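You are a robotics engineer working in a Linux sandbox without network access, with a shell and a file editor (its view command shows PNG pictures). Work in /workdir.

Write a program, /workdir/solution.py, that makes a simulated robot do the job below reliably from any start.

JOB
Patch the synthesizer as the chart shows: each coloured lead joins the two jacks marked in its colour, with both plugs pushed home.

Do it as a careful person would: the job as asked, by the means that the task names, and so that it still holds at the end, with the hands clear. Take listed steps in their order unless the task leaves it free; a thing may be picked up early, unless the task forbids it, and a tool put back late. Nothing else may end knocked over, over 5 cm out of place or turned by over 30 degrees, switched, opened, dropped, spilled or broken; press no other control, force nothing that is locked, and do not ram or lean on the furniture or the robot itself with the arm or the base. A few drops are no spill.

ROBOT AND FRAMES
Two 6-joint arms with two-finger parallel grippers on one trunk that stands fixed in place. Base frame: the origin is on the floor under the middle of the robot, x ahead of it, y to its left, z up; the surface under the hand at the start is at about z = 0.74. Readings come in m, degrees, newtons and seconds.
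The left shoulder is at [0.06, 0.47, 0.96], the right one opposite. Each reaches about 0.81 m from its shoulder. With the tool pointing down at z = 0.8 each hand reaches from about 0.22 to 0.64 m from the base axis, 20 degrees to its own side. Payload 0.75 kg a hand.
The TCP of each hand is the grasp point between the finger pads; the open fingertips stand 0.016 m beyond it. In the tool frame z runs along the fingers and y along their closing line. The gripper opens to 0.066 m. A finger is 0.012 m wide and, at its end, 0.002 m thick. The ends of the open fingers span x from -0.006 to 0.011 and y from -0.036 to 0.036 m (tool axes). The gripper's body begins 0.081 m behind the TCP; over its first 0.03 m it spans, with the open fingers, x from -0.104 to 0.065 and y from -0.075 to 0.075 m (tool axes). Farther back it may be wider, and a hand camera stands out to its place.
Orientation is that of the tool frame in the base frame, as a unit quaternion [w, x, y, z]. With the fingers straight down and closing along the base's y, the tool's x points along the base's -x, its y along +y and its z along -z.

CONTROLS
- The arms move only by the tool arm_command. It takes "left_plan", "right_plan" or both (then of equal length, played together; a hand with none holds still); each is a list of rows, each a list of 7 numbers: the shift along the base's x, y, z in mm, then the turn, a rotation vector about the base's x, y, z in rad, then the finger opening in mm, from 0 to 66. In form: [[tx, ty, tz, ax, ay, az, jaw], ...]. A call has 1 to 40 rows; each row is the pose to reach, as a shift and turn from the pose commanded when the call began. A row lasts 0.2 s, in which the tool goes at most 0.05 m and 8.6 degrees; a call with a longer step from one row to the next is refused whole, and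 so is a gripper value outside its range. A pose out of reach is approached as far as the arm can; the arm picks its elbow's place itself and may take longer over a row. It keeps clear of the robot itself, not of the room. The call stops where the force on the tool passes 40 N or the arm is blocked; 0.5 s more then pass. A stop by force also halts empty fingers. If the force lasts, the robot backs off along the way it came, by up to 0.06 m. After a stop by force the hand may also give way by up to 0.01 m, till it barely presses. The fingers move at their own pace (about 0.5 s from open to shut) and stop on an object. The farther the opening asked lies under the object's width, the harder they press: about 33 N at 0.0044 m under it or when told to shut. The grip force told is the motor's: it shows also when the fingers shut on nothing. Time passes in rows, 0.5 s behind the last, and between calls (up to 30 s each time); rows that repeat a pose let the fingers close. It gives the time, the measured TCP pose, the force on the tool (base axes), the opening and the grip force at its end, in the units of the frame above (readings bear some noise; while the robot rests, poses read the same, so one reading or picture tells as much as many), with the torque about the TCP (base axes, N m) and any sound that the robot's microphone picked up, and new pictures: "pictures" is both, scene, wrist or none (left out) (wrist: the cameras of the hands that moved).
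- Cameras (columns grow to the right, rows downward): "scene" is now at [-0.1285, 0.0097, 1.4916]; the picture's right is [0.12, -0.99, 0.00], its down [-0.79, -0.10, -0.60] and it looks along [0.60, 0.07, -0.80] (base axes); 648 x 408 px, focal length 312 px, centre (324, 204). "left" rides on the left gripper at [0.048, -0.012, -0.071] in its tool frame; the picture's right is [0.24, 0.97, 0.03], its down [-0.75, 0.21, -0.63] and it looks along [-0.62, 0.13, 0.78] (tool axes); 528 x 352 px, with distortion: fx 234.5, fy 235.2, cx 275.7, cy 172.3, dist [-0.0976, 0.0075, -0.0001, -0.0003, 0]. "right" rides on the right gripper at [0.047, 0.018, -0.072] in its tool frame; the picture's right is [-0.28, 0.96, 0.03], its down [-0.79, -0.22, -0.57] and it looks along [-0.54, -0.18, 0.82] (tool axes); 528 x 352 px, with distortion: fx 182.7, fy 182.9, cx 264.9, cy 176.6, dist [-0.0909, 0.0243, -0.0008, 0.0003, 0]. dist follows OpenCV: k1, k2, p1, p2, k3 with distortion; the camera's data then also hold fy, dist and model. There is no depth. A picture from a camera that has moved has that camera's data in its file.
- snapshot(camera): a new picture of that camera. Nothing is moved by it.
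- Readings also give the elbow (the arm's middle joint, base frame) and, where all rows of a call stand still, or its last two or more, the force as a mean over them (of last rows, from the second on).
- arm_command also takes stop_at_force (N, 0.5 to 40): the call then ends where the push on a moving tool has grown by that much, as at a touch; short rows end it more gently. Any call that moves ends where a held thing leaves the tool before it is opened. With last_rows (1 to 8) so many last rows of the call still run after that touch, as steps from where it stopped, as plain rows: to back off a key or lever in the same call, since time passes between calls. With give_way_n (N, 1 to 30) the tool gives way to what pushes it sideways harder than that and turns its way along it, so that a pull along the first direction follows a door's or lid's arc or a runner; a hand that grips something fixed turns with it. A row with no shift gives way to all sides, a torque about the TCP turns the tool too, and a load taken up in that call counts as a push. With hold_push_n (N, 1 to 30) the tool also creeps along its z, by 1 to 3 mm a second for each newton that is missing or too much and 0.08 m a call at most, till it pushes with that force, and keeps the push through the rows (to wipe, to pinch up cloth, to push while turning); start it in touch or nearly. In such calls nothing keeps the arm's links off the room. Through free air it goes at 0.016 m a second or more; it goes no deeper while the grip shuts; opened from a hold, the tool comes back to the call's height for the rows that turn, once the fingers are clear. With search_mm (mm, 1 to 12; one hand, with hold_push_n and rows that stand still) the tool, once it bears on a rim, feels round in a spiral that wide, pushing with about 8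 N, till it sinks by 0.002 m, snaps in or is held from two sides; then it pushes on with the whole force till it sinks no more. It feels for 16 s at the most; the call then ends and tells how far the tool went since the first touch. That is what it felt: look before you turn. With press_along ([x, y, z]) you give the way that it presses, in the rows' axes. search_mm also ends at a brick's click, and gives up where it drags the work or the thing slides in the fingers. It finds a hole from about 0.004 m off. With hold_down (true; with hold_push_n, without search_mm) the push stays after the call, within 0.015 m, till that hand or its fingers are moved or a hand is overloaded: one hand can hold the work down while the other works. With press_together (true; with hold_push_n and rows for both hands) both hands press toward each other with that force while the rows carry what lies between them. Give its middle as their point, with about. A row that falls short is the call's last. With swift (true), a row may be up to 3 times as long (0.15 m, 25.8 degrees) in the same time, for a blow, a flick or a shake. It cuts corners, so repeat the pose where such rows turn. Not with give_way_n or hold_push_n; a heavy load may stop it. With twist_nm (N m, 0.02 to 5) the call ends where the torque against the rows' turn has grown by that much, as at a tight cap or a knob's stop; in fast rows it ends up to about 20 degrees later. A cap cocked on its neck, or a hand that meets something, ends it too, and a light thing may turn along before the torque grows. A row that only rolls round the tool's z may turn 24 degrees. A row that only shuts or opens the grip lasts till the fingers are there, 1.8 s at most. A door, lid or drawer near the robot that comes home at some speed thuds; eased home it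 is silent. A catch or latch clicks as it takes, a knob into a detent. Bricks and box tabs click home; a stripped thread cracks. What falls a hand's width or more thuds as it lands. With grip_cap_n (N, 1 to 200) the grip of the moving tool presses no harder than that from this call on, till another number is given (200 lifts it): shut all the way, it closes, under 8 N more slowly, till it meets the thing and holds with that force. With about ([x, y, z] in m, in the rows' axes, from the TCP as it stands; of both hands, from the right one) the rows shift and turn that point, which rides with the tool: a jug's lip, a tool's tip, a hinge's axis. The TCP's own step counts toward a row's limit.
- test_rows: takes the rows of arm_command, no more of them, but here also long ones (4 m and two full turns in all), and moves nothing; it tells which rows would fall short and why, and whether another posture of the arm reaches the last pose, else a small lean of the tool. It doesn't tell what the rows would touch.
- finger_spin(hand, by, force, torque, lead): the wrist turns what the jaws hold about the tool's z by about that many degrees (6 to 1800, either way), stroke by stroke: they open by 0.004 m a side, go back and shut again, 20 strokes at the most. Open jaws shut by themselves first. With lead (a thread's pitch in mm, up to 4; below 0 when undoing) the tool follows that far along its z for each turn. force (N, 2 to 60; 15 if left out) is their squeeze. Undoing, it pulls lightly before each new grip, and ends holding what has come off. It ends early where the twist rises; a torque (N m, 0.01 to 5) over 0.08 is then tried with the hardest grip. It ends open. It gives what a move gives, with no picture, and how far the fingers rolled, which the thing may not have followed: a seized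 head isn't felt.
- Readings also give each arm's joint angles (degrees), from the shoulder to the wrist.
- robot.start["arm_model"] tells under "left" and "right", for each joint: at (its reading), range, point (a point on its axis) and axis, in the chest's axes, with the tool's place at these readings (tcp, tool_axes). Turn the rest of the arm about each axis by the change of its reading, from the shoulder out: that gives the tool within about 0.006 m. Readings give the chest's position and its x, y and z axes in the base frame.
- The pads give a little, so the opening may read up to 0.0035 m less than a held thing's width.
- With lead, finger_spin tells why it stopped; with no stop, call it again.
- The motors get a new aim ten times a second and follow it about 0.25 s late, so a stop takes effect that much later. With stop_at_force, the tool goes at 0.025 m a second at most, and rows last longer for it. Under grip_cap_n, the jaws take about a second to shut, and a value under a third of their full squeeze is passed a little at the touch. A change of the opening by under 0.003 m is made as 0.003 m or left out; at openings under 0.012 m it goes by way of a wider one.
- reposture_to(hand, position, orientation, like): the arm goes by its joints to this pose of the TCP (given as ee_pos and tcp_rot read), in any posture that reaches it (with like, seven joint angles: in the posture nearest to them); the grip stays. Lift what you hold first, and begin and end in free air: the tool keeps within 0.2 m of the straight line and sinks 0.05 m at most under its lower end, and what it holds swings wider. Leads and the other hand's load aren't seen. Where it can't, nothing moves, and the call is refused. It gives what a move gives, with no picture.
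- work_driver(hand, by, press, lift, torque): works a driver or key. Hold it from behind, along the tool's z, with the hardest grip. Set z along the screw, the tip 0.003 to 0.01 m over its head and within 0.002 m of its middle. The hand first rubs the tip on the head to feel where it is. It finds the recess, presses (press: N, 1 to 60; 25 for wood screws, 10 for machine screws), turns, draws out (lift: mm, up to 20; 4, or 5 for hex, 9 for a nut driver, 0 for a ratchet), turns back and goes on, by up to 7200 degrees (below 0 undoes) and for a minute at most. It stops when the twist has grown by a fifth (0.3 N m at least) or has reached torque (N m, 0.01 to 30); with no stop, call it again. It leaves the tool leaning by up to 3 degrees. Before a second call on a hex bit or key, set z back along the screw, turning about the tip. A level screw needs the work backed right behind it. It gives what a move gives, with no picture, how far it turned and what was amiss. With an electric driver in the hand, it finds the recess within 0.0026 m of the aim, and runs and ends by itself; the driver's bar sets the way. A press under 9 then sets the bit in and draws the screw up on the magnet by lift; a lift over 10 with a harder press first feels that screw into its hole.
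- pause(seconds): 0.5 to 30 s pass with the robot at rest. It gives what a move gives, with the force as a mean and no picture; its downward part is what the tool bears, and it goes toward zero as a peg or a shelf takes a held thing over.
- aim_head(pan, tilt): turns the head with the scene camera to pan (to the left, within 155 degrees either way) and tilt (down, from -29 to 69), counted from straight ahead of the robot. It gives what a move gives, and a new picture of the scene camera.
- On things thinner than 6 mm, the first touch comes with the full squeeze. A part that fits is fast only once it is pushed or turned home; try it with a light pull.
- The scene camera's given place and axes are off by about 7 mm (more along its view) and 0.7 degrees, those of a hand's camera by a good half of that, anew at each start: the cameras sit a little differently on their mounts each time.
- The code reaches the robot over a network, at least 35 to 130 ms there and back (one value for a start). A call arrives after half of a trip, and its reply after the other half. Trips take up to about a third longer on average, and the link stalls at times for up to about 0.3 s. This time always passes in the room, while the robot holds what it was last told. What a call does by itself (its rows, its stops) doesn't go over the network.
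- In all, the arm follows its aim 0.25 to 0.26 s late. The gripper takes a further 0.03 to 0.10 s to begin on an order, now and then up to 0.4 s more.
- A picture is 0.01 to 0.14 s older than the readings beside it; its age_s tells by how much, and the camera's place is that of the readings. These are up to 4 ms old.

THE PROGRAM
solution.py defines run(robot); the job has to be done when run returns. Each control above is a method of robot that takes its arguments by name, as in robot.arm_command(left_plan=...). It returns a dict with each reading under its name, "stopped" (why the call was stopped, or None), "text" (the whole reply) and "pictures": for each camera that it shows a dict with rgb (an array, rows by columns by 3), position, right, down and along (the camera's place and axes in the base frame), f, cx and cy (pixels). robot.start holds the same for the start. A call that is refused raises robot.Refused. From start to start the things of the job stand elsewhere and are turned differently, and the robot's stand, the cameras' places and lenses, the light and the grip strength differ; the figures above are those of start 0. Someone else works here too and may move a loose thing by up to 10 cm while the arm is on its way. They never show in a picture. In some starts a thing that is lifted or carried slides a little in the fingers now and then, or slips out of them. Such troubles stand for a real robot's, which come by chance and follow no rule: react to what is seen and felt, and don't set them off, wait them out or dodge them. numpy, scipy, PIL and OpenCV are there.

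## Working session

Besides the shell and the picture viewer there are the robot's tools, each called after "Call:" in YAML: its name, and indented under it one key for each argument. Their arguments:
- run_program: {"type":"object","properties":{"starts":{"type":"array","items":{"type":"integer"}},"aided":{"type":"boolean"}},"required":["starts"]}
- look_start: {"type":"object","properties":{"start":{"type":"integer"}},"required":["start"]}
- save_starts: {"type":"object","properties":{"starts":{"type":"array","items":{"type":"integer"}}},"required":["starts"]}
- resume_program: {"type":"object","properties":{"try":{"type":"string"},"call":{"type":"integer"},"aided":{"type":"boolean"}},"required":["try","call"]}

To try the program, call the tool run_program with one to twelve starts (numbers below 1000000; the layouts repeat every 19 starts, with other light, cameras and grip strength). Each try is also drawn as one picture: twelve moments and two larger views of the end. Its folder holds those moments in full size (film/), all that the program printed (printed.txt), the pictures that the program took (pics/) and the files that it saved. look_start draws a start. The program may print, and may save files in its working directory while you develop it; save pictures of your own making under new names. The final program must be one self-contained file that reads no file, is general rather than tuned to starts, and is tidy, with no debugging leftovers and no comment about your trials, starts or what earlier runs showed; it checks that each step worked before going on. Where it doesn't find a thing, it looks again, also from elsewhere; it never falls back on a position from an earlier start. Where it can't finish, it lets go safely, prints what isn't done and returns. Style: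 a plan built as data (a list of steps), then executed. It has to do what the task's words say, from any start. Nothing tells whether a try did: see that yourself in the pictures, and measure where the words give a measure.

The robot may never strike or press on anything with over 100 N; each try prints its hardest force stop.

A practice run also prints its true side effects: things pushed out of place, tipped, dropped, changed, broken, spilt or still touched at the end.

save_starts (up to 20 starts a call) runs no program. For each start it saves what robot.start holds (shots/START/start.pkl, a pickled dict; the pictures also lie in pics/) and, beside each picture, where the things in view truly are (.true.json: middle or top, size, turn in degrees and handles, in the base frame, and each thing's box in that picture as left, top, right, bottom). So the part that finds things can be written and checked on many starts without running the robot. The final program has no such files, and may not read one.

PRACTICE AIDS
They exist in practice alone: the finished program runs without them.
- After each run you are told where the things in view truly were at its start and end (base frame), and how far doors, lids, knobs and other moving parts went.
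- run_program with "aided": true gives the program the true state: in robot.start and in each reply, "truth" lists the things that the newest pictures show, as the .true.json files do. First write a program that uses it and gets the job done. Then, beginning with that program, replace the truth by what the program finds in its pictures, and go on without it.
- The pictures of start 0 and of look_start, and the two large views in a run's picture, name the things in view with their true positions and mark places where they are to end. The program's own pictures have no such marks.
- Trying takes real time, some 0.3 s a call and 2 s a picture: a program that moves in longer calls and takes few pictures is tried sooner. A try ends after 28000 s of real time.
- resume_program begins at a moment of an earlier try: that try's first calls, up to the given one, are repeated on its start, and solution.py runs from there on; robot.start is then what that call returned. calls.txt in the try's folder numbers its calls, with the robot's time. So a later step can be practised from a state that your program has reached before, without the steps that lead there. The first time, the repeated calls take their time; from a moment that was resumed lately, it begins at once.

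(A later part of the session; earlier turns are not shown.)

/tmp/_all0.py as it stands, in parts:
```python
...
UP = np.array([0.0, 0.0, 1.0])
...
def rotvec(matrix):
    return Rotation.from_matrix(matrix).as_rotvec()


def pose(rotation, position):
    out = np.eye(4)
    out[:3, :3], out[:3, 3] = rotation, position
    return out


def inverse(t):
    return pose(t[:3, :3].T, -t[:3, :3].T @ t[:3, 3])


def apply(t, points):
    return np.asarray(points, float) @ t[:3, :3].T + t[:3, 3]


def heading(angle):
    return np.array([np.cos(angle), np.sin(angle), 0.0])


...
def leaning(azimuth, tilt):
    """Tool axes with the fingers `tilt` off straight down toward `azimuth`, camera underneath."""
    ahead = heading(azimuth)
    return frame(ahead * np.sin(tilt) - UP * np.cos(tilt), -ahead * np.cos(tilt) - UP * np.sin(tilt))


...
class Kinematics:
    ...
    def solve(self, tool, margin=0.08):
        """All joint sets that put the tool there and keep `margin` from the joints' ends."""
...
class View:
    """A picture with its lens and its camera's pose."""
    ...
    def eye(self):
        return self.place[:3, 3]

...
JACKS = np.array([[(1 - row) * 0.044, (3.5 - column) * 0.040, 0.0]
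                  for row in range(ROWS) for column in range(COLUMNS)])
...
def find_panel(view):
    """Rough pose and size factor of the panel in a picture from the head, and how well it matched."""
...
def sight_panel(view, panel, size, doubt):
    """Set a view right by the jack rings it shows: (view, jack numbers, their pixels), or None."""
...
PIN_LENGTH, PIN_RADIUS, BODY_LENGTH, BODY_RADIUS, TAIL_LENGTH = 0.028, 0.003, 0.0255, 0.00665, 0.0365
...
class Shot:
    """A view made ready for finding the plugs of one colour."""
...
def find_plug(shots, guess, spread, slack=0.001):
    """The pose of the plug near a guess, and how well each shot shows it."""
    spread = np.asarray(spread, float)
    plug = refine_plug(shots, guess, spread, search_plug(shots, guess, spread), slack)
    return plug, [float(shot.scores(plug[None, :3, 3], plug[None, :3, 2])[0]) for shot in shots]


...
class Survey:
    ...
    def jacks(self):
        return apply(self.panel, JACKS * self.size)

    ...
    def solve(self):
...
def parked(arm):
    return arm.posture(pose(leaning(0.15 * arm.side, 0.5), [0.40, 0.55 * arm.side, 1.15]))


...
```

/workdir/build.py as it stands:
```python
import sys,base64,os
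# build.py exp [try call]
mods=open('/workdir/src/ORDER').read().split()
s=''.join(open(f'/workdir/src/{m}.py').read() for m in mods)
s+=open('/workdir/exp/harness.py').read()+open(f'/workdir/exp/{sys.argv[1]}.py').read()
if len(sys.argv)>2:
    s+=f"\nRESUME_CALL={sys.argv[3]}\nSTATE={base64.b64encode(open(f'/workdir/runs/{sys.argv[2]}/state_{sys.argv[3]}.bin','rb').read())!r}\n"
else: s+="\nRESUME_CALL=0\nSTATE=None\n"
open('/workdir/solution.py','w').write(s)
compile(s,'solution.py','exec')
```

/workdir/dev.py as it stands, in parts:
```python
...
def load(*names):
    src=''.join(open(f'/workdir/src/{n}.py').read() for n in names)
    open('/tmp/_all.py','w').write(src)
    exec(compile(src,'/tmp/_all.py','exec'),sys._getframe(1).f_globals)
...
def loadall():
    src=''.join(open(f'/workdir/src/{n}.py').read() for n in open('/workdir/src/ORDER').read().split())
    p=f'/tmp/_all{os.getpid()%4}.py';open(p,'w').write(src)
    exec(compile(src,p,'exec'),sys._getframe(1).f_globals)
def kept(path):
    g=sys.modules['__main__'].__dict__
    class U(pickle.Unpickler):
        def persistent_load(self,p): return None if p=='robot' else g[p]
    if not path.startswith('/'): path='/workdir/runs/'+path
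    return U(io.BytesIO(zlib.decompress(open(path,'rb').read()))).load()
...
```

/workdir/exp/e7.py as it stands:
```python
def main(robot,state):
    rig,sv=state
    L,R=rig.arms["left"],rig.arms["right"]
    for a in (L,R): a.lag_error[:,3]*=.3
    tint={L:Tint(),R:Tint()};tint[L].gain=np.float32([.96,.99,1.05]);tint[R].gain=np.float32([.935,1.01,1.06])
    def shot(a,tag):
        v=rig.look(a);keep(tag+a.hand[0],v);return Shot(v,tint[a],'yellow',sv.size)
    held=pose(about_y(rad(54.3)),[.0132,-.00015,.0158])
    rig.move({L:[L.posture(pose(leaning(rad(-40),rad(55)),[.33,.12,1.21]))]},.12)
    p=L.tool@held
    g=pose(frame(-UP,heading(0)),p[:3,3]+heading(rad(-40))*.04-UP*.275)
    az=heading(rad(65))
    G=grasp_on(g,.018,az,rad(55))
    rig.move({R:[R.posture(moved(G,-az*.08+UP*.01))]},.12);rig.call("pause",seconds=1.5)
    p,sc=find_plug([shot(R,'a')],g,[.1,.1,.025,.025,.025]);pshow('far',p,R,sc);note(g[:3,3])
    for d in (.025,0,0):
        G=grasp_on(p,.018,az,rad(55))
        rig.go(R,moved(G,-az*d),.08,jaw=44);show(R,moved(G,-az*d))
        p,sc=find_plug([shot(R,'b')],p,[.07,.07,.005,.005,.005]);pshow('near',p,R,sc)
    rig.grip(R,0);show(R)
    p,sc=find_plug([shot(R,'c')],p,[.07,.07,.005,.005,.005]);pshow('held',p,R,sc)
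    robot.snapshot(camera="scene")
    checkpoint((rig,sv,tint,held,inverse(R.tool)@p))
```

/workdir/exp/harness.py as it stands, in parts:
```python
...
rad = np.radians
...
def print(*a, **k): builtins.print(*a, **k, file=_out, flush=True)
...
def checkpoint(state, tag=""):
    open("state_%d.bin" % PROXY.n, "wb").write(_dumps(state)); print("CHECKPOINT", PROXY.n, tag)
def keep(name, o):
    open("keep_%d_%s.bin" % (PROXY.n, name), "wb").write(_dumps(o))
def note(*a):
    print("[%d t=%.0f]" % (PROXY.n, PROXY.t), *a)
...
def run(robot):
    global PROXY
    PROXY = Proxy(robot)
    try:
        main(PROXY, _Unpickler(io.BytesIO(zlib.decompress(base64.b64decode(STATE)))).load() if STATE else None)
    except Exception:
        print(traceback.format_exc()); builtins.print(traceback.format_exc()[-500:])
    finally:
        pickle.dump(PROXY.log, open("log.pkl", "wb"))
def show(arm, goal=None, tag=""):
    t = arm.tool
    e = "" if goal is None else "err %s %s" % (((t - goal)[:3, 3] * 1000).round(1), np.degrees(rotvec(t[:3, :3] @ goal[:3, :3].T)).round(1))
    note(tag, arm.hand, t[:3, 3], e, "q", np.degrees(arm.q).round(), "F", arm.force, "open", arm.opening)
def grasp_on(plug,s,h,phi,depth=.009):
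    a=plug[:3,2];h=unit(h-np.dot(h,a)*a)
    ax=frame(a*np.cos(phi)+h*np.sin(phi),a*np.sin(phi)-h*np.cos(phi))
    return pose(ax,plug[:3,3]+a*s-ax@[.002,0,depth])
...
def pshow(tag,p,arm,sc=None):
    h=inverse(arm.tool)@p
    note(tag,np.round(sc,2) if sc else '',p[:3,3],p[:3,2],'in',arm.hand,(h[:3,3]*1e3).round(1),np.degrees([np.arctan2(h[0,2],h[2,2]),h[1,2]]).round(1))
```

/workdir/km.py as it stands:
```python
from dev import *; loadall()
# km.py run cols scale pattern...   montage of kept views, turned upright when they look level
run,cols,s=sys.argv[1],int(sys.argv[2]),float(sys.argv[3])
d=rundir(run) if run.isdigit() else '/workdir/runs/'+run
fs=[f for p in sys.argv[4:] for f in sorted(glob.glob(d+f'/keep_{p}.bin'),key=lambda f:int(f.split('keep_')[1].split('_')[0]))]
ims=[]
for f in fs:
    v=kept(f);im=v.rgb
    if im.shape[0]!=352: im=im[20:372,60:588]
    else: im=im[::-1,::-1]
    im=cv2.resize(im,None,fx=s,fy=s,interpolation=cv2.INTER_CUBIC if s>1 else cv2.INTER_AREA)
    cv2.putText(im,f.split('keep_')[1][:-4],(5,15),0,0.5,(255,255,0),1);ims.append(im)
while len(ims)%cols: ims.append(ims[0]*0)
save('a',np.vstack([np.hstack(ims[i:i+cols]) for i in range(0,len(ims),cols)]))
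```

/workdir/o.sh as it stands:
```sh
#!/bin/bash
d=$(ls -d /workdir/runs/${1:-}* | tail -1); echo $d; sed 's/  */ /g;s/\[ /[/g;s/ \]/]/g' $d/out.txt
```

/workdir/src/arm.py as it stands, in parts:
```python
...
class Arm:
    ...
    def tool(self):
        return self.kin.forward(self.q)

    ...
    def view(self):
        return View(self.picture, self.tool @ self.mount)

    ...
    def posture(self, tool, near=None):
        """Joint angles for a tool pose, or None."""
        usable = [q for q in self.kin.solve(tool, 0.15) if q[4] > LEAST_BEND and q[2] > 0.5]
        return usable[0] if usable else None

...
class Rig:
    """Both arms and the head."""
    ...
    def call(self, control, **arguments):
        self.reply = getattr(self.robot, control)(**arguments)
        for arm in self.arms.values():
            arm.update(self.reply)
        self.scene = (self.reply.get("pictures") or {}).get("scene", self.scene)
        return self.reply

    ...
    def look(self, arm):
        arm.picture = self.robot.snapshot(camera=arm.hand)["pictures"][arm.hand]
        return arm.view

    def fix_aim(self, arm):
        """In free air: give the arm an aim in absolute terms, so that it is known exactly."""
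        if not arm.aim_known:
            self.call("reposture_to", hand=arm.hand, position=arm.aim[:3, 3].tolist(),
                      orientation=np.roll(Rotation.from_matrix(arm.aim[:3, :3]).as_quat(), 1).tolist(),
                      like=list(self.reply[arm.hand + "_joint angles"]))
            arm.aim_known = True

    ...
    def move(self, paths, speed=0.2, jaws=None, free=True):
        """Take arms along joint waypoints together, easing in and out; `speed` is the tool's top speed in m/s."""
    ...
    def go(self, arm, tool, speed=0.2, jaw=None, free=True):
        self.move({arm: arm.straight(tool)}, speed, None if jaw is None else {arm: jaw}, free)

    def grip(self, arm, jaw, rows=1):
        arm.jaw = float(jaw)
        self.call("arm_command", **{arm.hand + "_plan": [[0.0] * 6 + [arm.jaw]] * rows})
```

View /workdir/v/a.png

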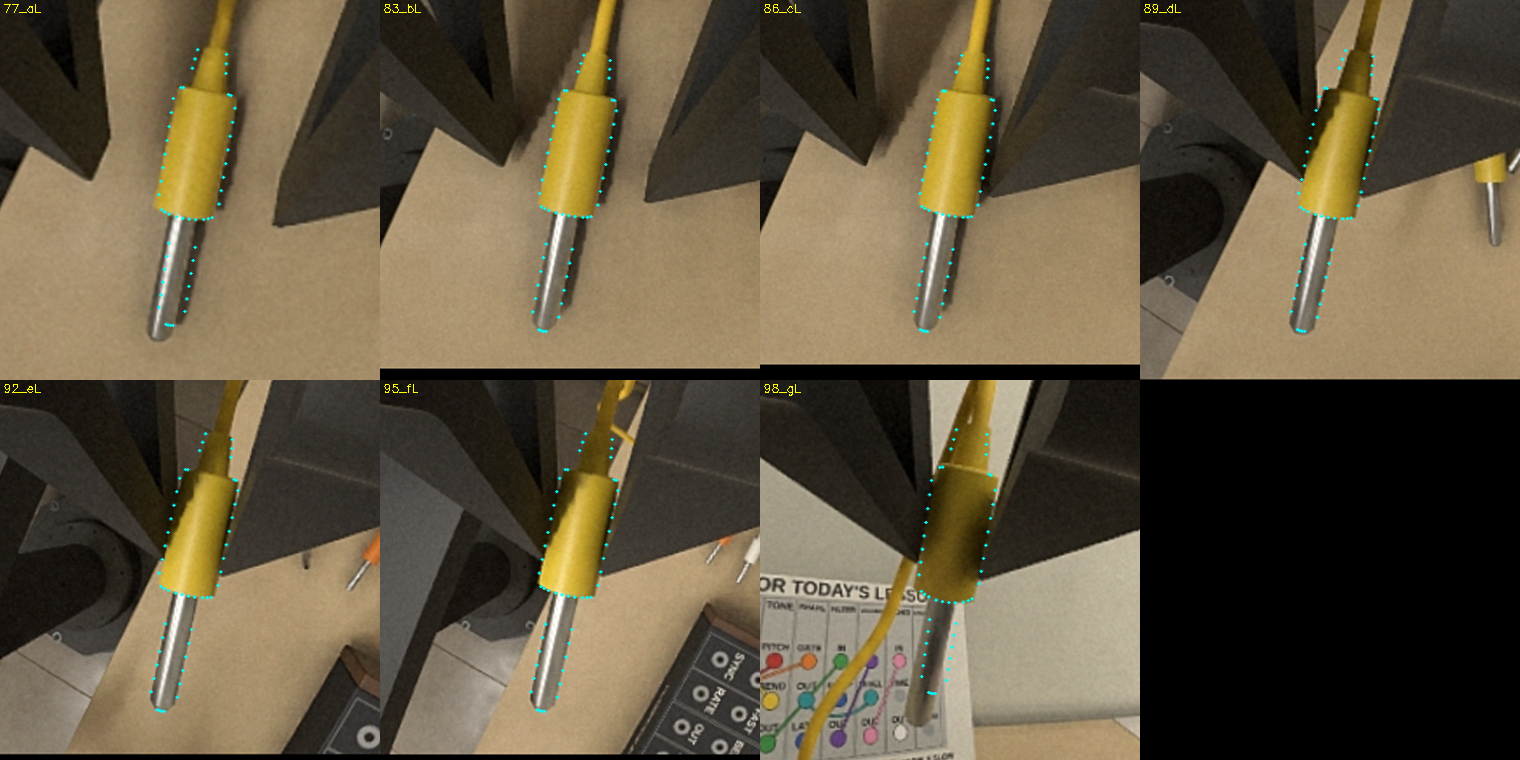

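```bash
cd /workdir && sed -i 's/; builtins.print(traceback.format_exc()\[-500:\])/; builtins.print("EXC")/; s/print(traceback.format_exc())/print("\\n".join(l for l in traceback.format_exc().split("\\n")[3:] if l.strip(" ~^")))/' exp/harness.py && cat > t.py <<'E'
from dev import *; loadall()
rig,sv=kept('007_start0/state_112.bin');L=rig.arms['left'];print(np.degrees(L.kin.range).T,L.kin.shoulder,L.kin.upper,L.kin.fore,L.kin.hand)
for z in (.82,.93,1.05,1.2):
  print('z',z)
  for t in (0,15,25,35,55,75,90):
    row=[]
    for r in np.arange(.35,.8,.05):
        s=L.kin.solve(pose(leaning(0,rad(t)),[L.kin.shoulder[0]+r,L.kin.shoulder[1],z]),-9)
        if not s: row.append('    .   ');continue
        q=s[0];row.append('%4d/%3d'%(180-np.degrees(q[1]+q[2])-t,np.degrees(q[2])))
    print('%3d'%t,' '.join(row))
print(np.arange(.35,.8,.05))
for s in range(19):
    st=pickle.load(open(f'shots/{s}/start.pkl','rb'));p,k,_=find_panel(View(st['pictures']['scene']));J=apply(p,JACKS*k)
    d=np.array([np.linalg.norm((J-[.06,y,0])[:,:2],axis=1) for y in (.47,-.47)])
    pairs=[(0,2),(8,3),(1,10),(18,4),(11,13),(19,12),(20,5),(21,6),(22,7)]
    print(s,p[:2,3].round(2),round(k,2),' '.join('%s%.2f'%('LR'[d[:,list(x)].max(1).argmin()],d[:,list(x)].max(1).min()) for x in pairs),'| %.2f'%d.min(0).max())
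E
python t.py
```

```text
[[-175. -104.    2. -175. -105. -175.]
 [ 175.   70.  178.  175.  126.  175.]] [0.0602 0.4699 0.9599] [ 0.0596 -0.      0.2999] 0.3000256322383139 0.19974098227454473
z 0.82
  0   44/119   49/107   55/ 94   62/ 78   71/ 59   90/ 22     .        .        .   
 15   24/131   28/120   33/108   39/ 94   46/ 79   55/ 60   72/ 26     .        .   
 25    9/138   13/127   18/116   23/104   30/ 90   37/ 73   48/ 52     .        .   
 35   -7/145   -3/134    1/123    7/112   13/ 99   20/ 84   29/ 66   42/ 40     .   
 55  -46/155  -39/145  -32/134  -26/123  -19/111  -12/ 98   -4/ 84    4/ 66   18/ 39
 75  -88/156  -77/147  -68/137  -60/127  -52/116  -44/104  -36/ 90  -27/ 74  -15/ 54
 90 -114/151 -102/143  -91/134  -82/124  -73/114  -65/102  -56/ 89  -46/ 73  -34/ 52
z 0.93
  0   65/111   68/ 99   72/ 86   79/ 69   88/ 47     .        .        .        .   
 15   46/122   48/112   51/100   56/ 87   62/ 71   72/ 49     .        .        .   
 25   33/130   35/120   37/109   41/ 97   46/ 83   53/ 66   64/ 41     .        .   
 35   20/138   20/128   22/118   25/106   30/ 93   36/ 78   44/ 59   60/ 26     .   
 55  -12/151  -12/142   -9/132   -6/121   -2/109    2/ 96    9/ 82   17/ 63   31/ 35
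 75  -53/160  -50/151  -46/140  -41/130  -36/118  -30/106  -23/ 93  -15/ 77   -6/ 57
 90  -88/161  -80/152  -73/142  -66/131  -60/120  -53/108  -46/ 94  -37/ 79  -27/ 60
z 1.05
  0   87/ 94   90/ 81   94/ 67  102/ 46     .        .        .        .        .   
 15   70/105   71/ 95   73/ 83   78/ 69   85/ 49     .        .        .        .   
 25   58/113   58/104   59/ 93   62/ 81   67/ 65   76/ 43     .        .        .   
 35   46/121   45/113   45/103   47/ 92   51/ 78   57/ 61   68/ 35     .        .   
 55   18/136   16/129   15/120   16/110   18/ 98   22/ 85   28/ 70   37/ 48     .   
 75  -13/150  -17/142  -18/133  -17/123  -14/112  -10/100   -6/ 86    0/ 70   10/ 48
 90  -44/157  -45/148  -45/139  -43/128  -39/117  -35/105  -29/ 92  -23/ 77  -13/ 57
z 1.2
  0  119/ 55  126/ 33     .        .        .        .        .        .        .   
 15  100/ 70  102/ 58  108/ 38     .        .        .        .        .        .   
 25   87/ 80   88/ 70   90/ 57   97/ 36     .        .        .        .        .   
 35   74/ 90   74/ 81   75/ 71   78/ 56   86/ 34     .        .        .        .   
 55   48/108   45/101   44/ 93   44/ 83   47/ 71   52/ 54   64/ 24     .        .   
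 75   19/124   15/118   12/111   12/102   13/ 92   16/ 79   20/ 64   29/ 41     .   
 90   -5/135   -9/129  -12/121  -12/112  -11/102   -9/ 90   -4/ 76    1/ 58   15/ 26
[0.35 0.4  0.45 0.5  0.55 0.6  0.65 0.7  0.75]
0 [0.51 0.09] 1.04 L0.60 L0.62 L0.58 L0.64 L0.63 L0.60 L0.67 R0.66 R0.63 | 0.67
1 [0.41 0.04] 1.05 L0.55 L0.57 L0.52 L0.60 L0.60 L0.57 R0.59 R0.55 R0.52 | 0.60
2 [0.46 0.16] 1.14 L0.51 L0.53 L0.48 L0.56 L0.56 L0.52 L0.59 L0.62 L0.66 | 0.66
3 [0.49 0.03] 1.1 L0.62 L0.64 L0.60 L0.66 L0.65 L0.62 R0.63 R0.59 R0.55 | 0.66
4 [0.47 0.02] 1.14 L0.60 L0.63 L0.58 L0.66 L0.66 L0.62 R0.62 R0.59 R0.56 | 0.66
5 [0.38 0.03] 0.95 L0.51 L0.54 L0.49 L0.58 L0.60 L0.56 R0.58 R0.56 R0.54 | 0.58
6 [0.44 0.04] 1.1 L0.57 L0.60 L0.54 L0.63 L0.63 L0.60 R0.62 R0.59 R0.56 | 0.63
7 [0.41 0.1 ] 1.05 L0.49 L0.52 L0.46 L0.55 L0.56 L0.53 L0.59 L0.62 R0.60 | 0.62
8 [0.43 0.11] 0.95 L0.52 L0.54 L0.50 L0.56 L0.55 L0.53 L0.58 L0.61 R0.59 | 0.61
9 [0.44 0.09] 0.99 L0.53 L0.56 L0.51 L0.58 L0.58 L0.55 L0.61 R0.61 R0.58 | 0.61
10 [0.38 0.03] 1.09 L0.54 L0.57 L0.51 L0.60 L0.60 L0.57 R0.56 R0.53 R0.50 | 0.60
11 [0.36 0.05] 1.1 L0.49 L0.53 L0.46 L0.56 L0.57 L0.54 R0.57 R0.54 R0.51 | 0.57
12 [ 0.41 -0.02] 1.09 L0.60 L0.62 L0.58 R0.62 R0.59 R0.58 R0.54 R0.50 R0.47 | 0.61
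13 [0.45 0.08] 0.97 L0.54 L0.57 L0.52 L0.60 L0.60 L0.57 L0.62 R0.63 R0.60 | 0.63
14 [0.48 0.02] 1.02 L0.61 L0.64 L0.59 L0.67 L0.66 L0.63 R0.63 R0.60 R0.57 | 0.66
15 [0.36 0.13] 0.94 L0.46 L0.47 L0.44 L0.49 L0.48 L0.46 L0.52 L0.54 L0.56 | 0.56
16 [0.43 0.03] 1.0 L0.55 L0.58 L0.52 L0.61 L0.63 L0.59 R0.62 R0.59 R0.57 | 0.62
17 [0.46 0.09] 1.05 L0.54 L0.57 L0.52 L0.60 L0.59 L0.56 L0.63 R0.64 R0.61 | 0.64
18 [0.44 0.17] 1.04 L0.47 L0.50 L0.45 L0.53 L0.53 L0.50 L0.56 L0.59 L0.62 | 0.62
```

```bash
cd /workdir && sed -i 's/az=heading(rad(65))/az=heading(rad(85))/' exp/e7.py && python build.py e7 007_start0 112
```

```text
(no output)
```

Call:
resume_program:
  try: "007_start0"
  call: 112

```text
start 0: the program ran to its end; ended at 145 s after 13 calls; force stops 0; side effects: patch yellow a is still touched; patch yellow b is still touched; picture: runs/010_start0/film.png
truly, at the start (base frame, m): red patch lead middle [0.455, -0.305, 0.743]; red plug middle [0.41, -0.213, 0.747], turned 5.0 degrees; red plug middle [0.47, -0.182, 0.747], turned 179.0 degrees; orange patch lead middle [0.455, 0.467, 0.743]; orange plug middle [0.398, 0.38, 0.747], turned -9.0 degrees; orange plug middle [0.447, 0.344, 0.747], turned 147.0 degrees; yellow patch lead middle [0.321, 0.441, 0.743]; yellow plug middle [0.33, 0.324, 0.747], turned -169.0 degrees; yellow plug middle [0.383, 0.348, 0.747], turned -158.0 degrees; green patch lead middle [0.613, 0.449, 0.743]; green plug middle [0.578, 0.348, 0.747], turned 162.0 degrees; green plug middle [0.593, 0.337, 0.747], turned 15.0 degrees; teal patch lead middle [0.677, 0.425, 0.743]; teal plug middle [0.637, 0.321, 0.747], turned 75.0 degrees; teal plug middle [0.688, 0.31, 0.747], turned 171.0 degrees; blue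 patch lead middle [0.501, -0.273, 0.745]
truly, at the end (base frame, m): red patch lead middle [0.455, -0.305, 0.743]; red plug middle [0.41, -0.213, 0.747], turned 5.0 degrees; red plug middle [0.47, -0.182, 0.747], turned 179.0 degrees; orange patch lead middle [0.455, 0.466, 0.743]; orange plug middle [0.398, 0.38, 0.747], turned 18.0 degrees; orange plug middle [0.447, 0.344, 0.747], turned 102.0 degrees; yellow patch lead middle [0.371, 0.1, 1.111]; yellow plug middle [0.341, 0.104, 1.195], turned 129.0 degrees; yellow plug middle [0.377, 0.086, 0.922], turned -3.0 degrees; green patch lead middle [0.613, 0.449, 0.743]; green plug middle [0.578, 0.348, 0.747], turned 162.0 degrees; green plug middle [0.593, 0.337, 0.747], turned 15.0 degrees; teal patch lead middle [0.677, 0.425, 0.743]; teal plug middle [0.637, 0.321, 0.747], turned 75.0 degrees; teal plug middle [0.688, 0.31, 0.747], turned 171.0 degrees; blue patch lead middle [0.501, -0.273, 0.745]
```

```bash
cd /workdir && ./o.sh && python km.py 10 3 1 '*'
```

```text
/workdir/runs/010_start0
[116 t=138] far [0.7] [0.3727 0.0893 0.9165] [-0.0363 0.0285 -0.9989] in right [-49.4 -1.7 75.3] [53.9 1.6]
[116 t=138] [0.3661 0.0868 0.9181]
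[117 t=140] right [0.3698 0.0576 0.9072] err [0.2 -0.9 2.] [0.5 0.9 -1.1] q [50. 33. 89. 79. 30. -95.] F [-5.1 -7.2 0.5] open 0.0442
[118 t=140] near [0.88] [0.3737 0.0955 0.9183] [-0.0311 0.035 -0.9989] in right [-30.1 0.7 25.8] [55. -1.2]
[119 t=142] right [0.3738 0.0897 0.9094] err [1. 0. 2.5] [0.5 0.6 -0.5] q [52. 38. 81. 73. 29. -88.] F [-5.2 -7.4 0.6] open 0.0442
[120 t=142] near [0.85] [0.374 0.0959 0.9185] [-0.0296 0.0316 -0.9991] in right [-11. 0.8 0.4] [55.6 -0.7]
[121 t=143] right [0.374 0.0903 0.9081] err [0.9 0.2 1.] [0.4 0.2 -0.3] q [52. 38. 80. 73. 29. -88.] F [-3. -6.2 0.6] open 0.0442
[122 t=143] near [0.85] [0.3746 0.0965 0.9193] [-0.0291 0.0298 -0.9991] in right [-12.8 0.4 -0.9] [55.5 -0.3]
[123 t=144] right [0.3728 0.0909 0.9076] q [53. 38. 80. 72. 29. -86.] F [-5. -6.8 1.1] open 0.0086
[124 t=144] held [0.83] [0.374 0.0964 0.9188] [-0.0213 0.0304 -0.9993] in right [-12.4 -0.2 -1.5] [55.1 -0.9]
CHECKPOINT 125 
```

View /workdir/v/a.png

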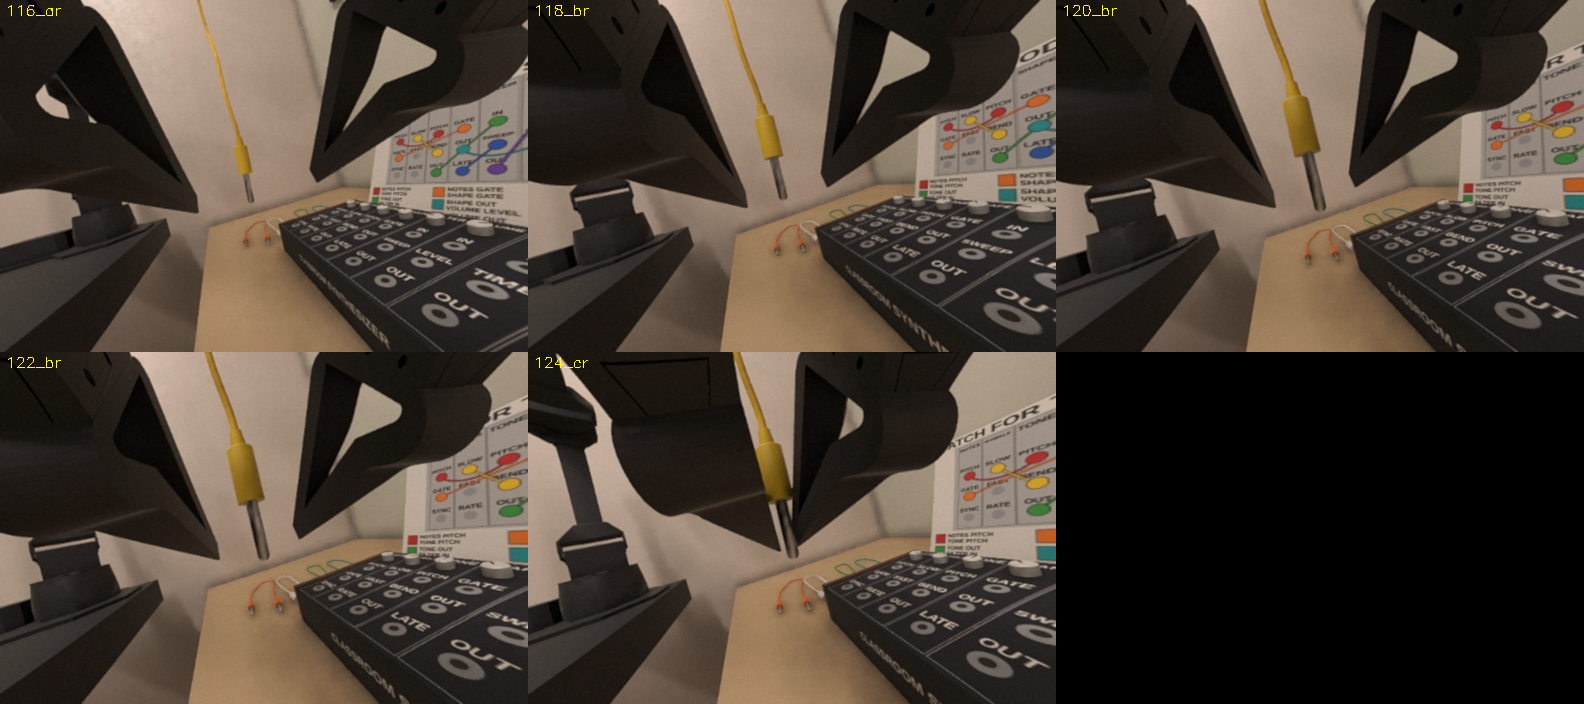

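```bash
cd /workdir && cat > exp/e8.py <<'E'
def main(robot,state):
    rig,sv,tint,held,heldR=state
    L,R=rig.arms["left"],rig.arms["right"]
    def shot(a,tag):
        v=rig.look(a);keep(tag+a.hand[0],v);return Shot(v,tint[a],'yellow',sv.size)
    p=R.tool@heldR
    rig.grip(R,40);az=heading(rad(90))
    for d in (0,0):
        G=grasp_on(p,.021,az,rad(70),.011)
        rig.go(R,G,.08);show(R,G)
        p,sc=find_plug([shot(R,'b')],p,[.07,.07,.005,.005,.005]);pshow('near',p,R,sc)
    rig.grip(R,0);show(R)
    p,sc=find_plug([shot(R,'c')],p,[.07,.07,.005,.005,.005]);pshow('held',p,R,sc);heldR=inverse(R.tool)@p
    J=sv.jacks[10]
    def over(h,az=-12): return pose(leaning(rad(az),0),J+UP*(h+PIN_LENGTH*sv.size))@inverse(held)
    TR=pose(leaning(rad(70),rad(30)),J-heading(rad(70))*.12+UP*.10)
    rig.move({L:[L.posture(over(.12))]},.12)
    rig.move({L:[L.posture(over(.03))],R:[R.posture(TR)]},.12);show(L,over(.03));show(R,TR)
    C=np.eye(4)
    for h in (.008,.005,.005):
        rig.go(L,inverse(C)@over(h),.04);show(L,inverse(C)@over(h))
        sl,sr=shot(L,'d'),shot(R,'d')
        for s in (sr,sl):
            seen=sight_panel(s.view,sv.panel,sv.size,(.005,.002))
            if seen:
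                C=seen[0].place@inverse(s.view.place);s.view=seen[0];note(seen[1],(apply(C,J)-J)*1e3,np.degrees(rotvec(C[:3,:3])))
        for ss in ([sl],[sl,sr]):
            p,sc=find_plug(ss,C@L.tool@held,[.03,.02,.002,.002,.002],.0003);pshow('in',inverse(C)@p,L,sc);note('tip',(apply(p,[0,0,PIN_LENGTH*sv.size])-J)*1e3)
    checkpoint((rig,sv,tint,held,heldR,C))
E
python build.py e8 010_start0 125
```

```text
(no output)
```

Call:
resume_program:
  try: "010_start0"
  call: 125

```text
start 0: the program ran to its end; ended at 163 s after 18 calls; force stops 0; side effects: patch yellow a is still touched; patch yellow b is still touched; picture: runs/011_start0/film.png
truly, at the start (base frame, m): red patch lead middle [0.455, -0.305, 0.743]; red plug middle [0.41, -0.213, 0.747], turned 5.0 degrees; red plug middle [0.47, -0.182, 0.747], turned 179.0 degrees; orange patch lead middle [0.455, 0.467, 0.743]; orange plug middle [0.398, 0.38, 0.747], turned -9.0 degrees; orange plug middle [0.447, 0.344, 0.747], turned 147.0 degrees; yellow patch lead middle [0.321, 0.441, 0.743]; yellow plug middle [0.33, 0.324, 0.747], turned -169.0 degrees; yellow plug middle [0.383, 0.348, 0.747], turned -158.0 degrees; green patch lead middle [0.613, 0.449, 0.743]; green plug middle [0.578, 0.348, 0.747], turned 162.0 degrees; green plug middle [0.593, 0.337, 0.747], turned 15.0 degrees; teal patch lead middle [0.677, 0.425, 0.743]; teal plug middle [0.637, 0.321, 0.747], turned 75.0 degrees; teal plug middle [0.688, 0.31, 0.747], turned 171.0 degrees; blue patch lead middle [0.501, -0.273, 0.745]
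truly, at the end (base frame, m): red patch lead middle [0.455, -0.305, 0.743]; red plug middle [0.41, -0.213, 0.747], turned 5.0 degrees; red plug middle [0.47, -0.182, 0.747], turned 179.0 degrees; orange patch lead middle [0.455, 0.466, 0.743]; orange plug middle [0.398, 0.38, 0.747], turned 18.0 degrees; orange plug middle [0.447, 0.344, 0.747], turned 102.0 degrees; yellow patch lead middle [0.543, 0.101, 0.872]; yellow plug middle [0.515, 0.141, 0.835], turned 156.0 degrees; yellow plug middle [0.484, 0.049, 0.908], turned -19.0 degrees; teal patch lead middle [0.677, 0.425, 0.743]; teal plug middle [0.688, 0.31, 0.747], turned 171.0 degrees; blue patch lead middle [0.501, -0.273, 0.745]; blue plug middle [0.538, -0.211, 0.747], turned 174.0 degrees; blue plug middle [0.52, -0.15, 0.747], turned 171.0 degrees; purple patch lead middle [0.657, -0.283, 0.743]; purple plug middle [0.579, -0.207, 0.747], turned -148.0 degrees
```

```bash
cd /workdir && ./o.sh && python km.py 11 3 1 '*_c*' '14*'
```

```text
/workdir/runs/011_start0
[127 t=148] right [0.3735 0.0872 0.9042] err [-0.2 0. 1.] [0.4 0.8 -0.3] q [49. 42. 85. 107. 41. -124.] F [0.2 3.3 2.3] open 0.0394
[128 t=148] near [0.42] [0.3732 0.0936 0.9175] [-0.0259 0.0682 -0.9973] in right [-14.6 0.8 1.9] [68.3 -0.5]
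[129 t=149] right [0.3719 0.0849 0.9021] err [-0.9 -0.1 0.5] [0.1 0.4 -0.] q [49. 42. 87. 110. 43. -128.] F [0.4 1.6 2.4] open 0.0394
[130 t=149] near [0.37] [0.3746 0.098 0.9262] [-0.0645 -0.145 -0.9873] in right [-26.9 -1.9 5.9] [82.3 1.8]
[131 t=150] right [0.3718 0.0842 0.9001] q [49. 42. 87. 110. 43. -128.] F [-3.2 -0.8 2.4] open 0.0048
[132 t=150] held [0.31] [0.375 0.1026 0.9292] [-0.204 -0.1805 -0.9622] in right [-33.1 -2.1 9.7] [84.5 9.7]
[134 t=158] left [0.5049 0.1546 0.8791] err [-3.2 1.9 2.7] [1.2 1.7 -0.8] q [-44. 26. 107. 91. 25. -111.] F [0.2 -0.6 3.1] open 0.0122
[134 t=158] right [0.4742 0.0382 0.8978] err [2.2 -0.6 0.1] [0. -0.2 -0.5] q [48. 49. 50. 13. 54. -27.] F [-10.9 -10.5 -1.3] open 0.0048
[135 t=159] left [0.5015 0.154 0.8514] err [-6.6 1.2 -2.9] [1.4 2.4 -1.2] q [-44. 29. 108. 98. 25. -119.] F [0.9 0.1 3.4] open 0.0122
[137 t=159] [3 4 5 6 7 10 11 12 13 14 16 17 18 19 20 21] [0.7638 0.1205 0.3969] [0.002 -0.0497 -0.0091]
[137 t=159] [0 1 3 4 5 6 7 8 9 11] [1.3717 1.2774 -0.7476] [0.1671 -0.0615 0.0252]
[137 t=159] in [0.87] [0.5055 0.153 0.8312] [-0.0474 0.0267 -0.9985] in left [13.3 -0.3 15.8] [54.6 0.]
[137 t=159] tip [-7.502 3.5474 4.0698]
[137 t=159] in [0.87 0.] [0.505 0.1531 0.8312] [-0.071 0.029 -0.9971] in left [13.6 -0.4 15.4] [55.9 -0.2]
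[137 t=159] tip [-8.7283 3.6467 4.1156]
[138 t=161] left [0.5011 0.1525 0.8488] err [-5.6 0.9 -3.3] [1.3 2.4 -1.] q [-44. 29. 108. 99. 25. -120.] F [-4.3 4.3 4.5] open 0.0122
[140 t=161] [3 4 5 6 7 9 10 11 12 13 14 16 17 18 19 20 21] [0.8574 0.1449 0.3684] [-0.0094 -0.0592 -0.0417]
[140 t=161] [0 1 3 4 5 6 7 8 9 11 12 13] [1.1668 1.3784 -0.99] [0.2245 -0.0612 0.0315]
[140 t=161] in [0.87] [0.5047 0.1515 0.8286] [-0.0651 0.0202 -0.9977] in left [13.5 -0.4 15.5] [55.5 -0.3]
[140 t=161] tip [-9.0033 1.9378 1.265]
[140 t=161] in [0.87 0.] [0.5047 0.1515 0.8286] [-0.0658 0.0211 -0.9976] in left [13.5 -0.4 15.4] [55.6 -0.2]
[140 t=161] tip [-9.0409 1.9586 1.2763]
[141 t=163] left [0.5028 0.15 0.8517] err [-4.2 -1.6 -0.6] [1. 2. -1.3] q [-45. 29. 107. 99. 25. -120.] F [-0.6 0.8 1.9] open 0.0122
[143 t=163] [3 4 5 6 7 9 10 11 12 13 14 16 17 18 19 20 21] [0.8035 0.1308 0.3795] [-0.0012 -0.0616 -0.0158]
[143 t=163] [0 1 3 4 5 6 7 8 9 10 11] [1.5072 1.4659 -0.9489] [0.187 -0.0501 0.0701]
[143 t=163] in [0.88] [0.5064 0.1489 0.8314] [-0.0728 0.021 -0.9971] in left [13.7 -0.4 15.4] [56.4 -0.1]
[143 t=163] tip [-7.2177 -0.6002 4.1516]
[143 t=163] in [0.89 0.] [0.5065 0.1489 0.8314] [-0.0712 0.021 -0.9972] in left [13.6 -0.4 15.5] [56.4 -0.1]
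[143 t=163] tip [-7.0975 -0.6033 4.1438]
CHECKPOINT 143 
```

View /workdir/v/a.png

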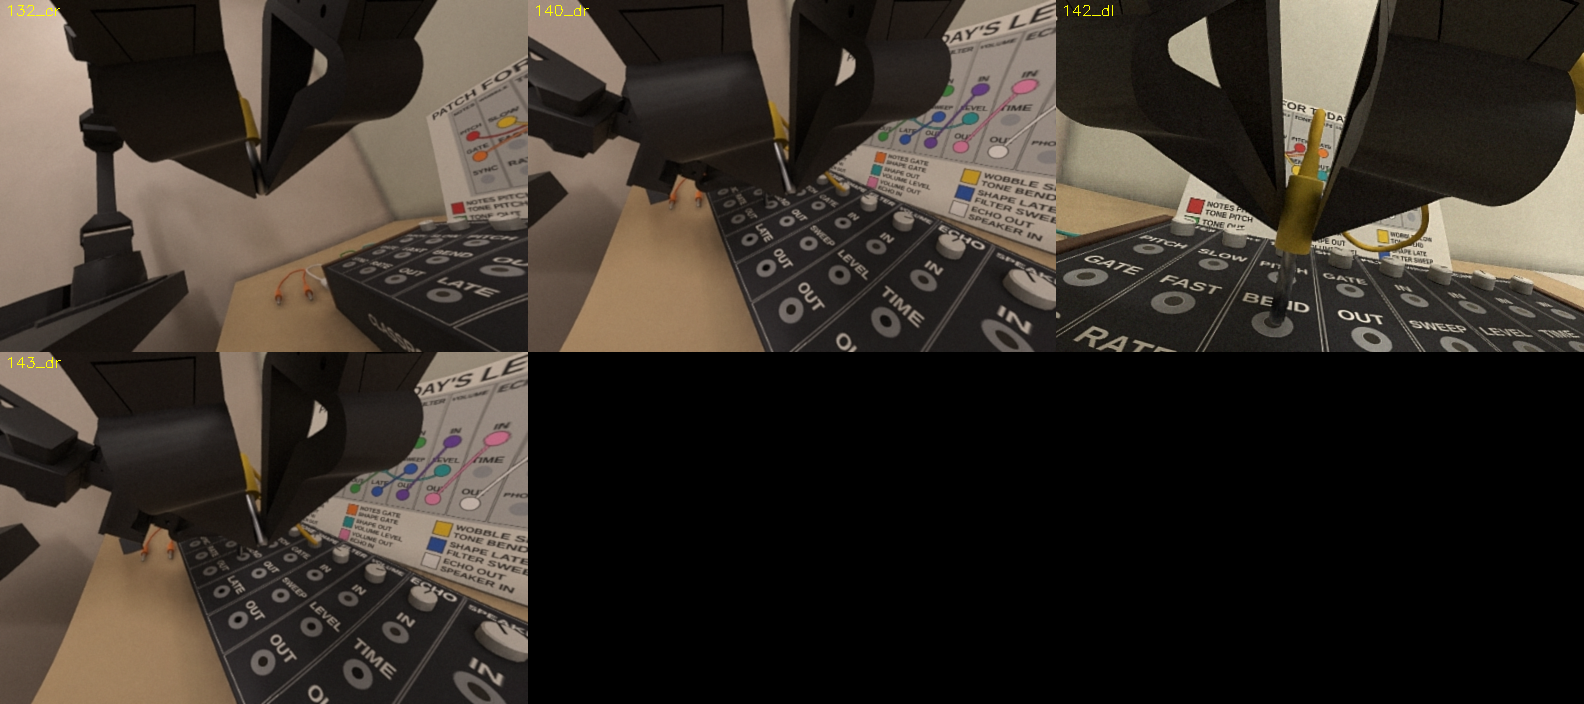

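```bash
cd /workdir && cat > exp/e9.py <<'E'
def main(robot,state):
    rig=Rig(robot);A=list(rig.arms.values());rng=np.random.default_rng(1);D=[]
    for a in A: rig.fix_aim(a);a.learn_lag=lambda *x:None
    def rec(kind,goal,before):
        for a in A:
            s=min(a.kin.solve(a.aim,-9),key=lambda q:np.abs(q-a.q).sum())
            D.append(dict(hand=a.hand,kind=kind,goal=goal[a],before=before[a],q=a.q,aim=s,way=a.way.copy(),force=a.force,moment=rig.reply[a.hand+'_moment'],kin=a.kin))
    rig.move({a:[parked(a)] for a in A})
    for i in range(22):
        goal={}
        for a in A:
            q=None
            while q is None or abs(q[3])>2.1 or abs(q[5])>2.6:
                q=a.posture(pose(leaning(-a.side*rng.uniform(-.6,2.0),rng.uniform(-.5,1.4)),[rng.uniform(.3,.52),a.side*rng.uniform(.12,.45),rng.uniform(.95,1.12)]))
            goal[a]=q
        b={a:a.q for a in A};rig.move({a:[goal[a]] for a in A});rec(0,goal,b)
        rig.call("pause",seconds=1);rec(1,goal,b)
        for k,amp in ((2,.03),(3,.006),(3,.006)):
            b={a:a.q for a in A};goal={a:a.q+rng.normal(size=6)*amp for a in A}
            rig.move({a:[goal[a]] for a in A},.05);rec(k,goal,b)
    keep('D',D)
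E
python build.py e9
```

```text
(no output)
```

Call:
run_program:
  starts: [0,2,3]

```text
start 0: the program ran to its end; ended at 222 s after 113 calls; force stops 0; side effects: none; picture: runs/012_start0/film.png
truly, at the start (base frame, m): red patch lead middle [0.455, -0.305, 0.743]; red plug middle [0.41, -0.213, 0.747], turned 5.0 degrees; red plug middle [0.47, -0.182, 0.747], turned 179.0 degrees; orange patch lead middle [0.455, 0.467, 0.743]; orange plug middle [0.398, 0.38, 0.747], turned -9.0 degrees; orange plug middle [0.447, 0.344, 0.747], turned 147.0 degrees; yellow patch lead middle [0.321, 0.441, 0.743]; yellow plug middle [0.33, 0.324, 0.747], turned -169.0 degrees; yellow plug middle [0.383, 0.348, 0.747], turned -158.0 degrees; green patch lead middle [0.613, 0.449, 0.743]; green plug middle [0.578, 0.348, 0.747], turned 162.0 degrees; green plug middle [0.593, 0.337, 0.747], turned 15.0 degrees; teal patch lead middle [0.677, 0.425, 0.743]; teal plug middle [0.637, 0.321, 0.747], turned 75.0 degrees; teal plug middle [0.688, 0.31, 0.747], turned 171.0 degrees; blue patch lead middle [0.501, -0.273, 0.745]
truly, at the end (base frame, m): red patch lead middle [0.455, -0.305, 0.743]; red plug middle [0.41, -0.213, 0.747], turned 5.0 degrees; red plug middle [0.47, -0.182, 0.747], turned 179.0 degrees; orange patch lead middle [0.455, 0.467, 0.743]; orange plug middle [0.398, 0.38, 0.747], turned -9.0 degrees; orange plug middle [0.447, 0.344, 0.747], turned 147.0 degrees; yellow patch lead middle [0.321, 0.441, 0.743]; yellow plug middle [0.33, 0.324, 0.747], turned -169.0 degrees; yellow plug middle [0.383, 0.348, 0.747], turned -158.0 degrees; green patch lead middle [0.613, 0.449, 0.743]; green plug middle [0.578, 0.348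, 0.747], turned 162.0 degrees; green plug middle [0.593, 0.337, 0.747], turned 15.0 degrees; teal patch lead middle [0.677, 0.425, 0.743]; teal plug middle [0.637, 0.321, 0.747], turned 75.0 degrees; teal plug middle [0.688, 0.31, 0.747], turned 171.0 degrees; blue patch lead middle [0.501, -0.273, 0.745]

start 2: the program ran to its end; ended at 218 s after 113 calls; force stops 0; side effects: none; picture: runs/012_start2/film.png
truly, at the start (base frame, m): red patch lead middle [0.448, -0.234, 0.751]; red plug middle [0.421, -0.122, 0.756], turned 122.0 degrees; red plug middle [0.457, -0.119, 0.756], turned 145.0 degrees; orange patch lead middle [0.334, 0.571, 0.753]; orange plug middle [0.336, 0.463, 0.756], turned 12.0 degrees; orange plug middle [0.384, 0.459, 0.756], turned 17.0 degrees; yellow patch lead middle [0.277, 0.495, 0.751]; yellow plug middle [0.225, 0.397, 0.756], turned 164.0 degrees; yellow plug middle [0.29, 0.373, 0.756], turned 161.0 degrees; green patch lead middle [0.51, 0.528, 0.751]; green plug middle [0.481, 0.424, 0.756], turned 177.0 degrees; green plug middle [0.52, 0.407, 0.756], turned 5.0 degrees; teal patch lead middle [0.627, 0.496, 0.751]; teal plug middle [0.637, 0.386, 0.756], turned 34.0 degrees; teal plug middle [0.707, 0.401, 0.756], turned -157.0 degrees; blue patch lead middle [0.496, -0.244, 0.751]
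truly, at the end (base frame, m): red patch lead middle [0.448, -0.234, 0.751]; red plug middle [0.421, -0.122, 0.756], turned 122.0 degrees; red plug middle [0.457, -0.119, 0.756], turned 145.0 degrees; orange patch lead middle [0.334, 0.571, 0.753]; orange plug middle [0.336, 0.463, 0.756], turned 12.0 degrees; orange plug middle [0.384, 0.459, 0.756], turned 17.0 degrees; yellow patch lead middle [0.277, 0.495, 0.751]; yellow plug middle [0.225, 0.397, 0.756], turned 164.0 degrees; yellow plug middle [0.29, 0.373, 0.756], turned 161.0 degrees; green patch lead middle [0.51, 0.528, 0.751]; green plug middle [0.481, 0.424, 0.756], turned 177.0 degrees; green plug middle [0.52, 0.407, 0.756], turned 5.0 degrees; teal patch lead middle [0.627, 0.496, 0.751]; teal plug middle [0.637, 0.386, 0.756], turned 34.0 degrees; teal plug middle [0.707, 0.401, 0.756], turned -157.0 degrees; blue patch lead middle [0.496, -0.244, 0.751]

start 3: the program ran to its end; ended at 227 s after 113 calls; force stops 0; side effects: none; picture: runs/012_start3/film.png
truly, at the start (base frame, m): red patch lead middle [0.265, -0.342, 0.748]; red plug middle [0.336, -0.243, 0.752], turned -24.0 degrees; red plug middle [0.358, -0.292, 0.752], turned -55.0 degrees; orange patch lead middle [0.465, 0.433, 0.748]; orange plug middle [0.418, 0.333, 0.752], turned 121.0 degrees; orange plug middle [0.441, 0.319, 0.752], turned -6.0 degrees; yellow patch lead middle [0.363, 0.347, 0.748]; yellow plug middle [0.31, 0.246, 0.752], turned -4.0 degrees; yellow plug middle [0.344, 0.235, 0.752], turned -7.0 degrees; green patch lead middle [0.583, 0.421, 0.748]; green plug middle [0.547, 0.323, 0.752], turned 172.0 degrees; green plug middle [0.562, 0.304, 0.752], turned 2.0 degrees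; teal patch lead middle [0.694, 0.382, 0.748]; teal plug middle [0.658, 0.266, 0.752], turned -4.0 degrees; teal plug middle [0.729, 0.274, 0.752], turned 12.0 degrees; blue patch lead middle [0.405, -0.334, 0.748]
truly, at the end (base frame, m): red patch lead middle [0.265, -0.342, 0.748]; red plug middle [0.336, -0.243, 0.752], turned -24.0 degrees; red plug middle [0.358, -0.292, 0.752], turned -55.0 degrees; orange patch lead middle [0.465, 0.433, 0.748]; orange plug middle [0.418, 0.333, 0.752], turned 121.0 degrees; orange plug middle [0.441, 0.319, 0.752], turned -6.0 degrees; yellow patch lead middle [0.363, 0.347, 0.748]; yellow plug middle [0.31, 0.246, 0.752], turned -4.0 degrees; yellow plug middle [0.344, 0.235, 0.752], turned -7.0 degrees; green patch lead middle [0.583, 0.421, 0.748]; green plug middle [0.547, 0.323, 0.752], turned 172.0 degrees; green plug middle [0.562, 0.304, 0.752], turned 2.0 degrees; teal patch lead middle [0.694, 0.382, 0.748]; teal plug middle [0.658, 0.266, 0.752], turned -4.0 degrees; teal plug middle [0.729, 0.274, 0.752], turned 12.0 degrees; blue patch lead middle [0.405, -0.334, 0.748]
```

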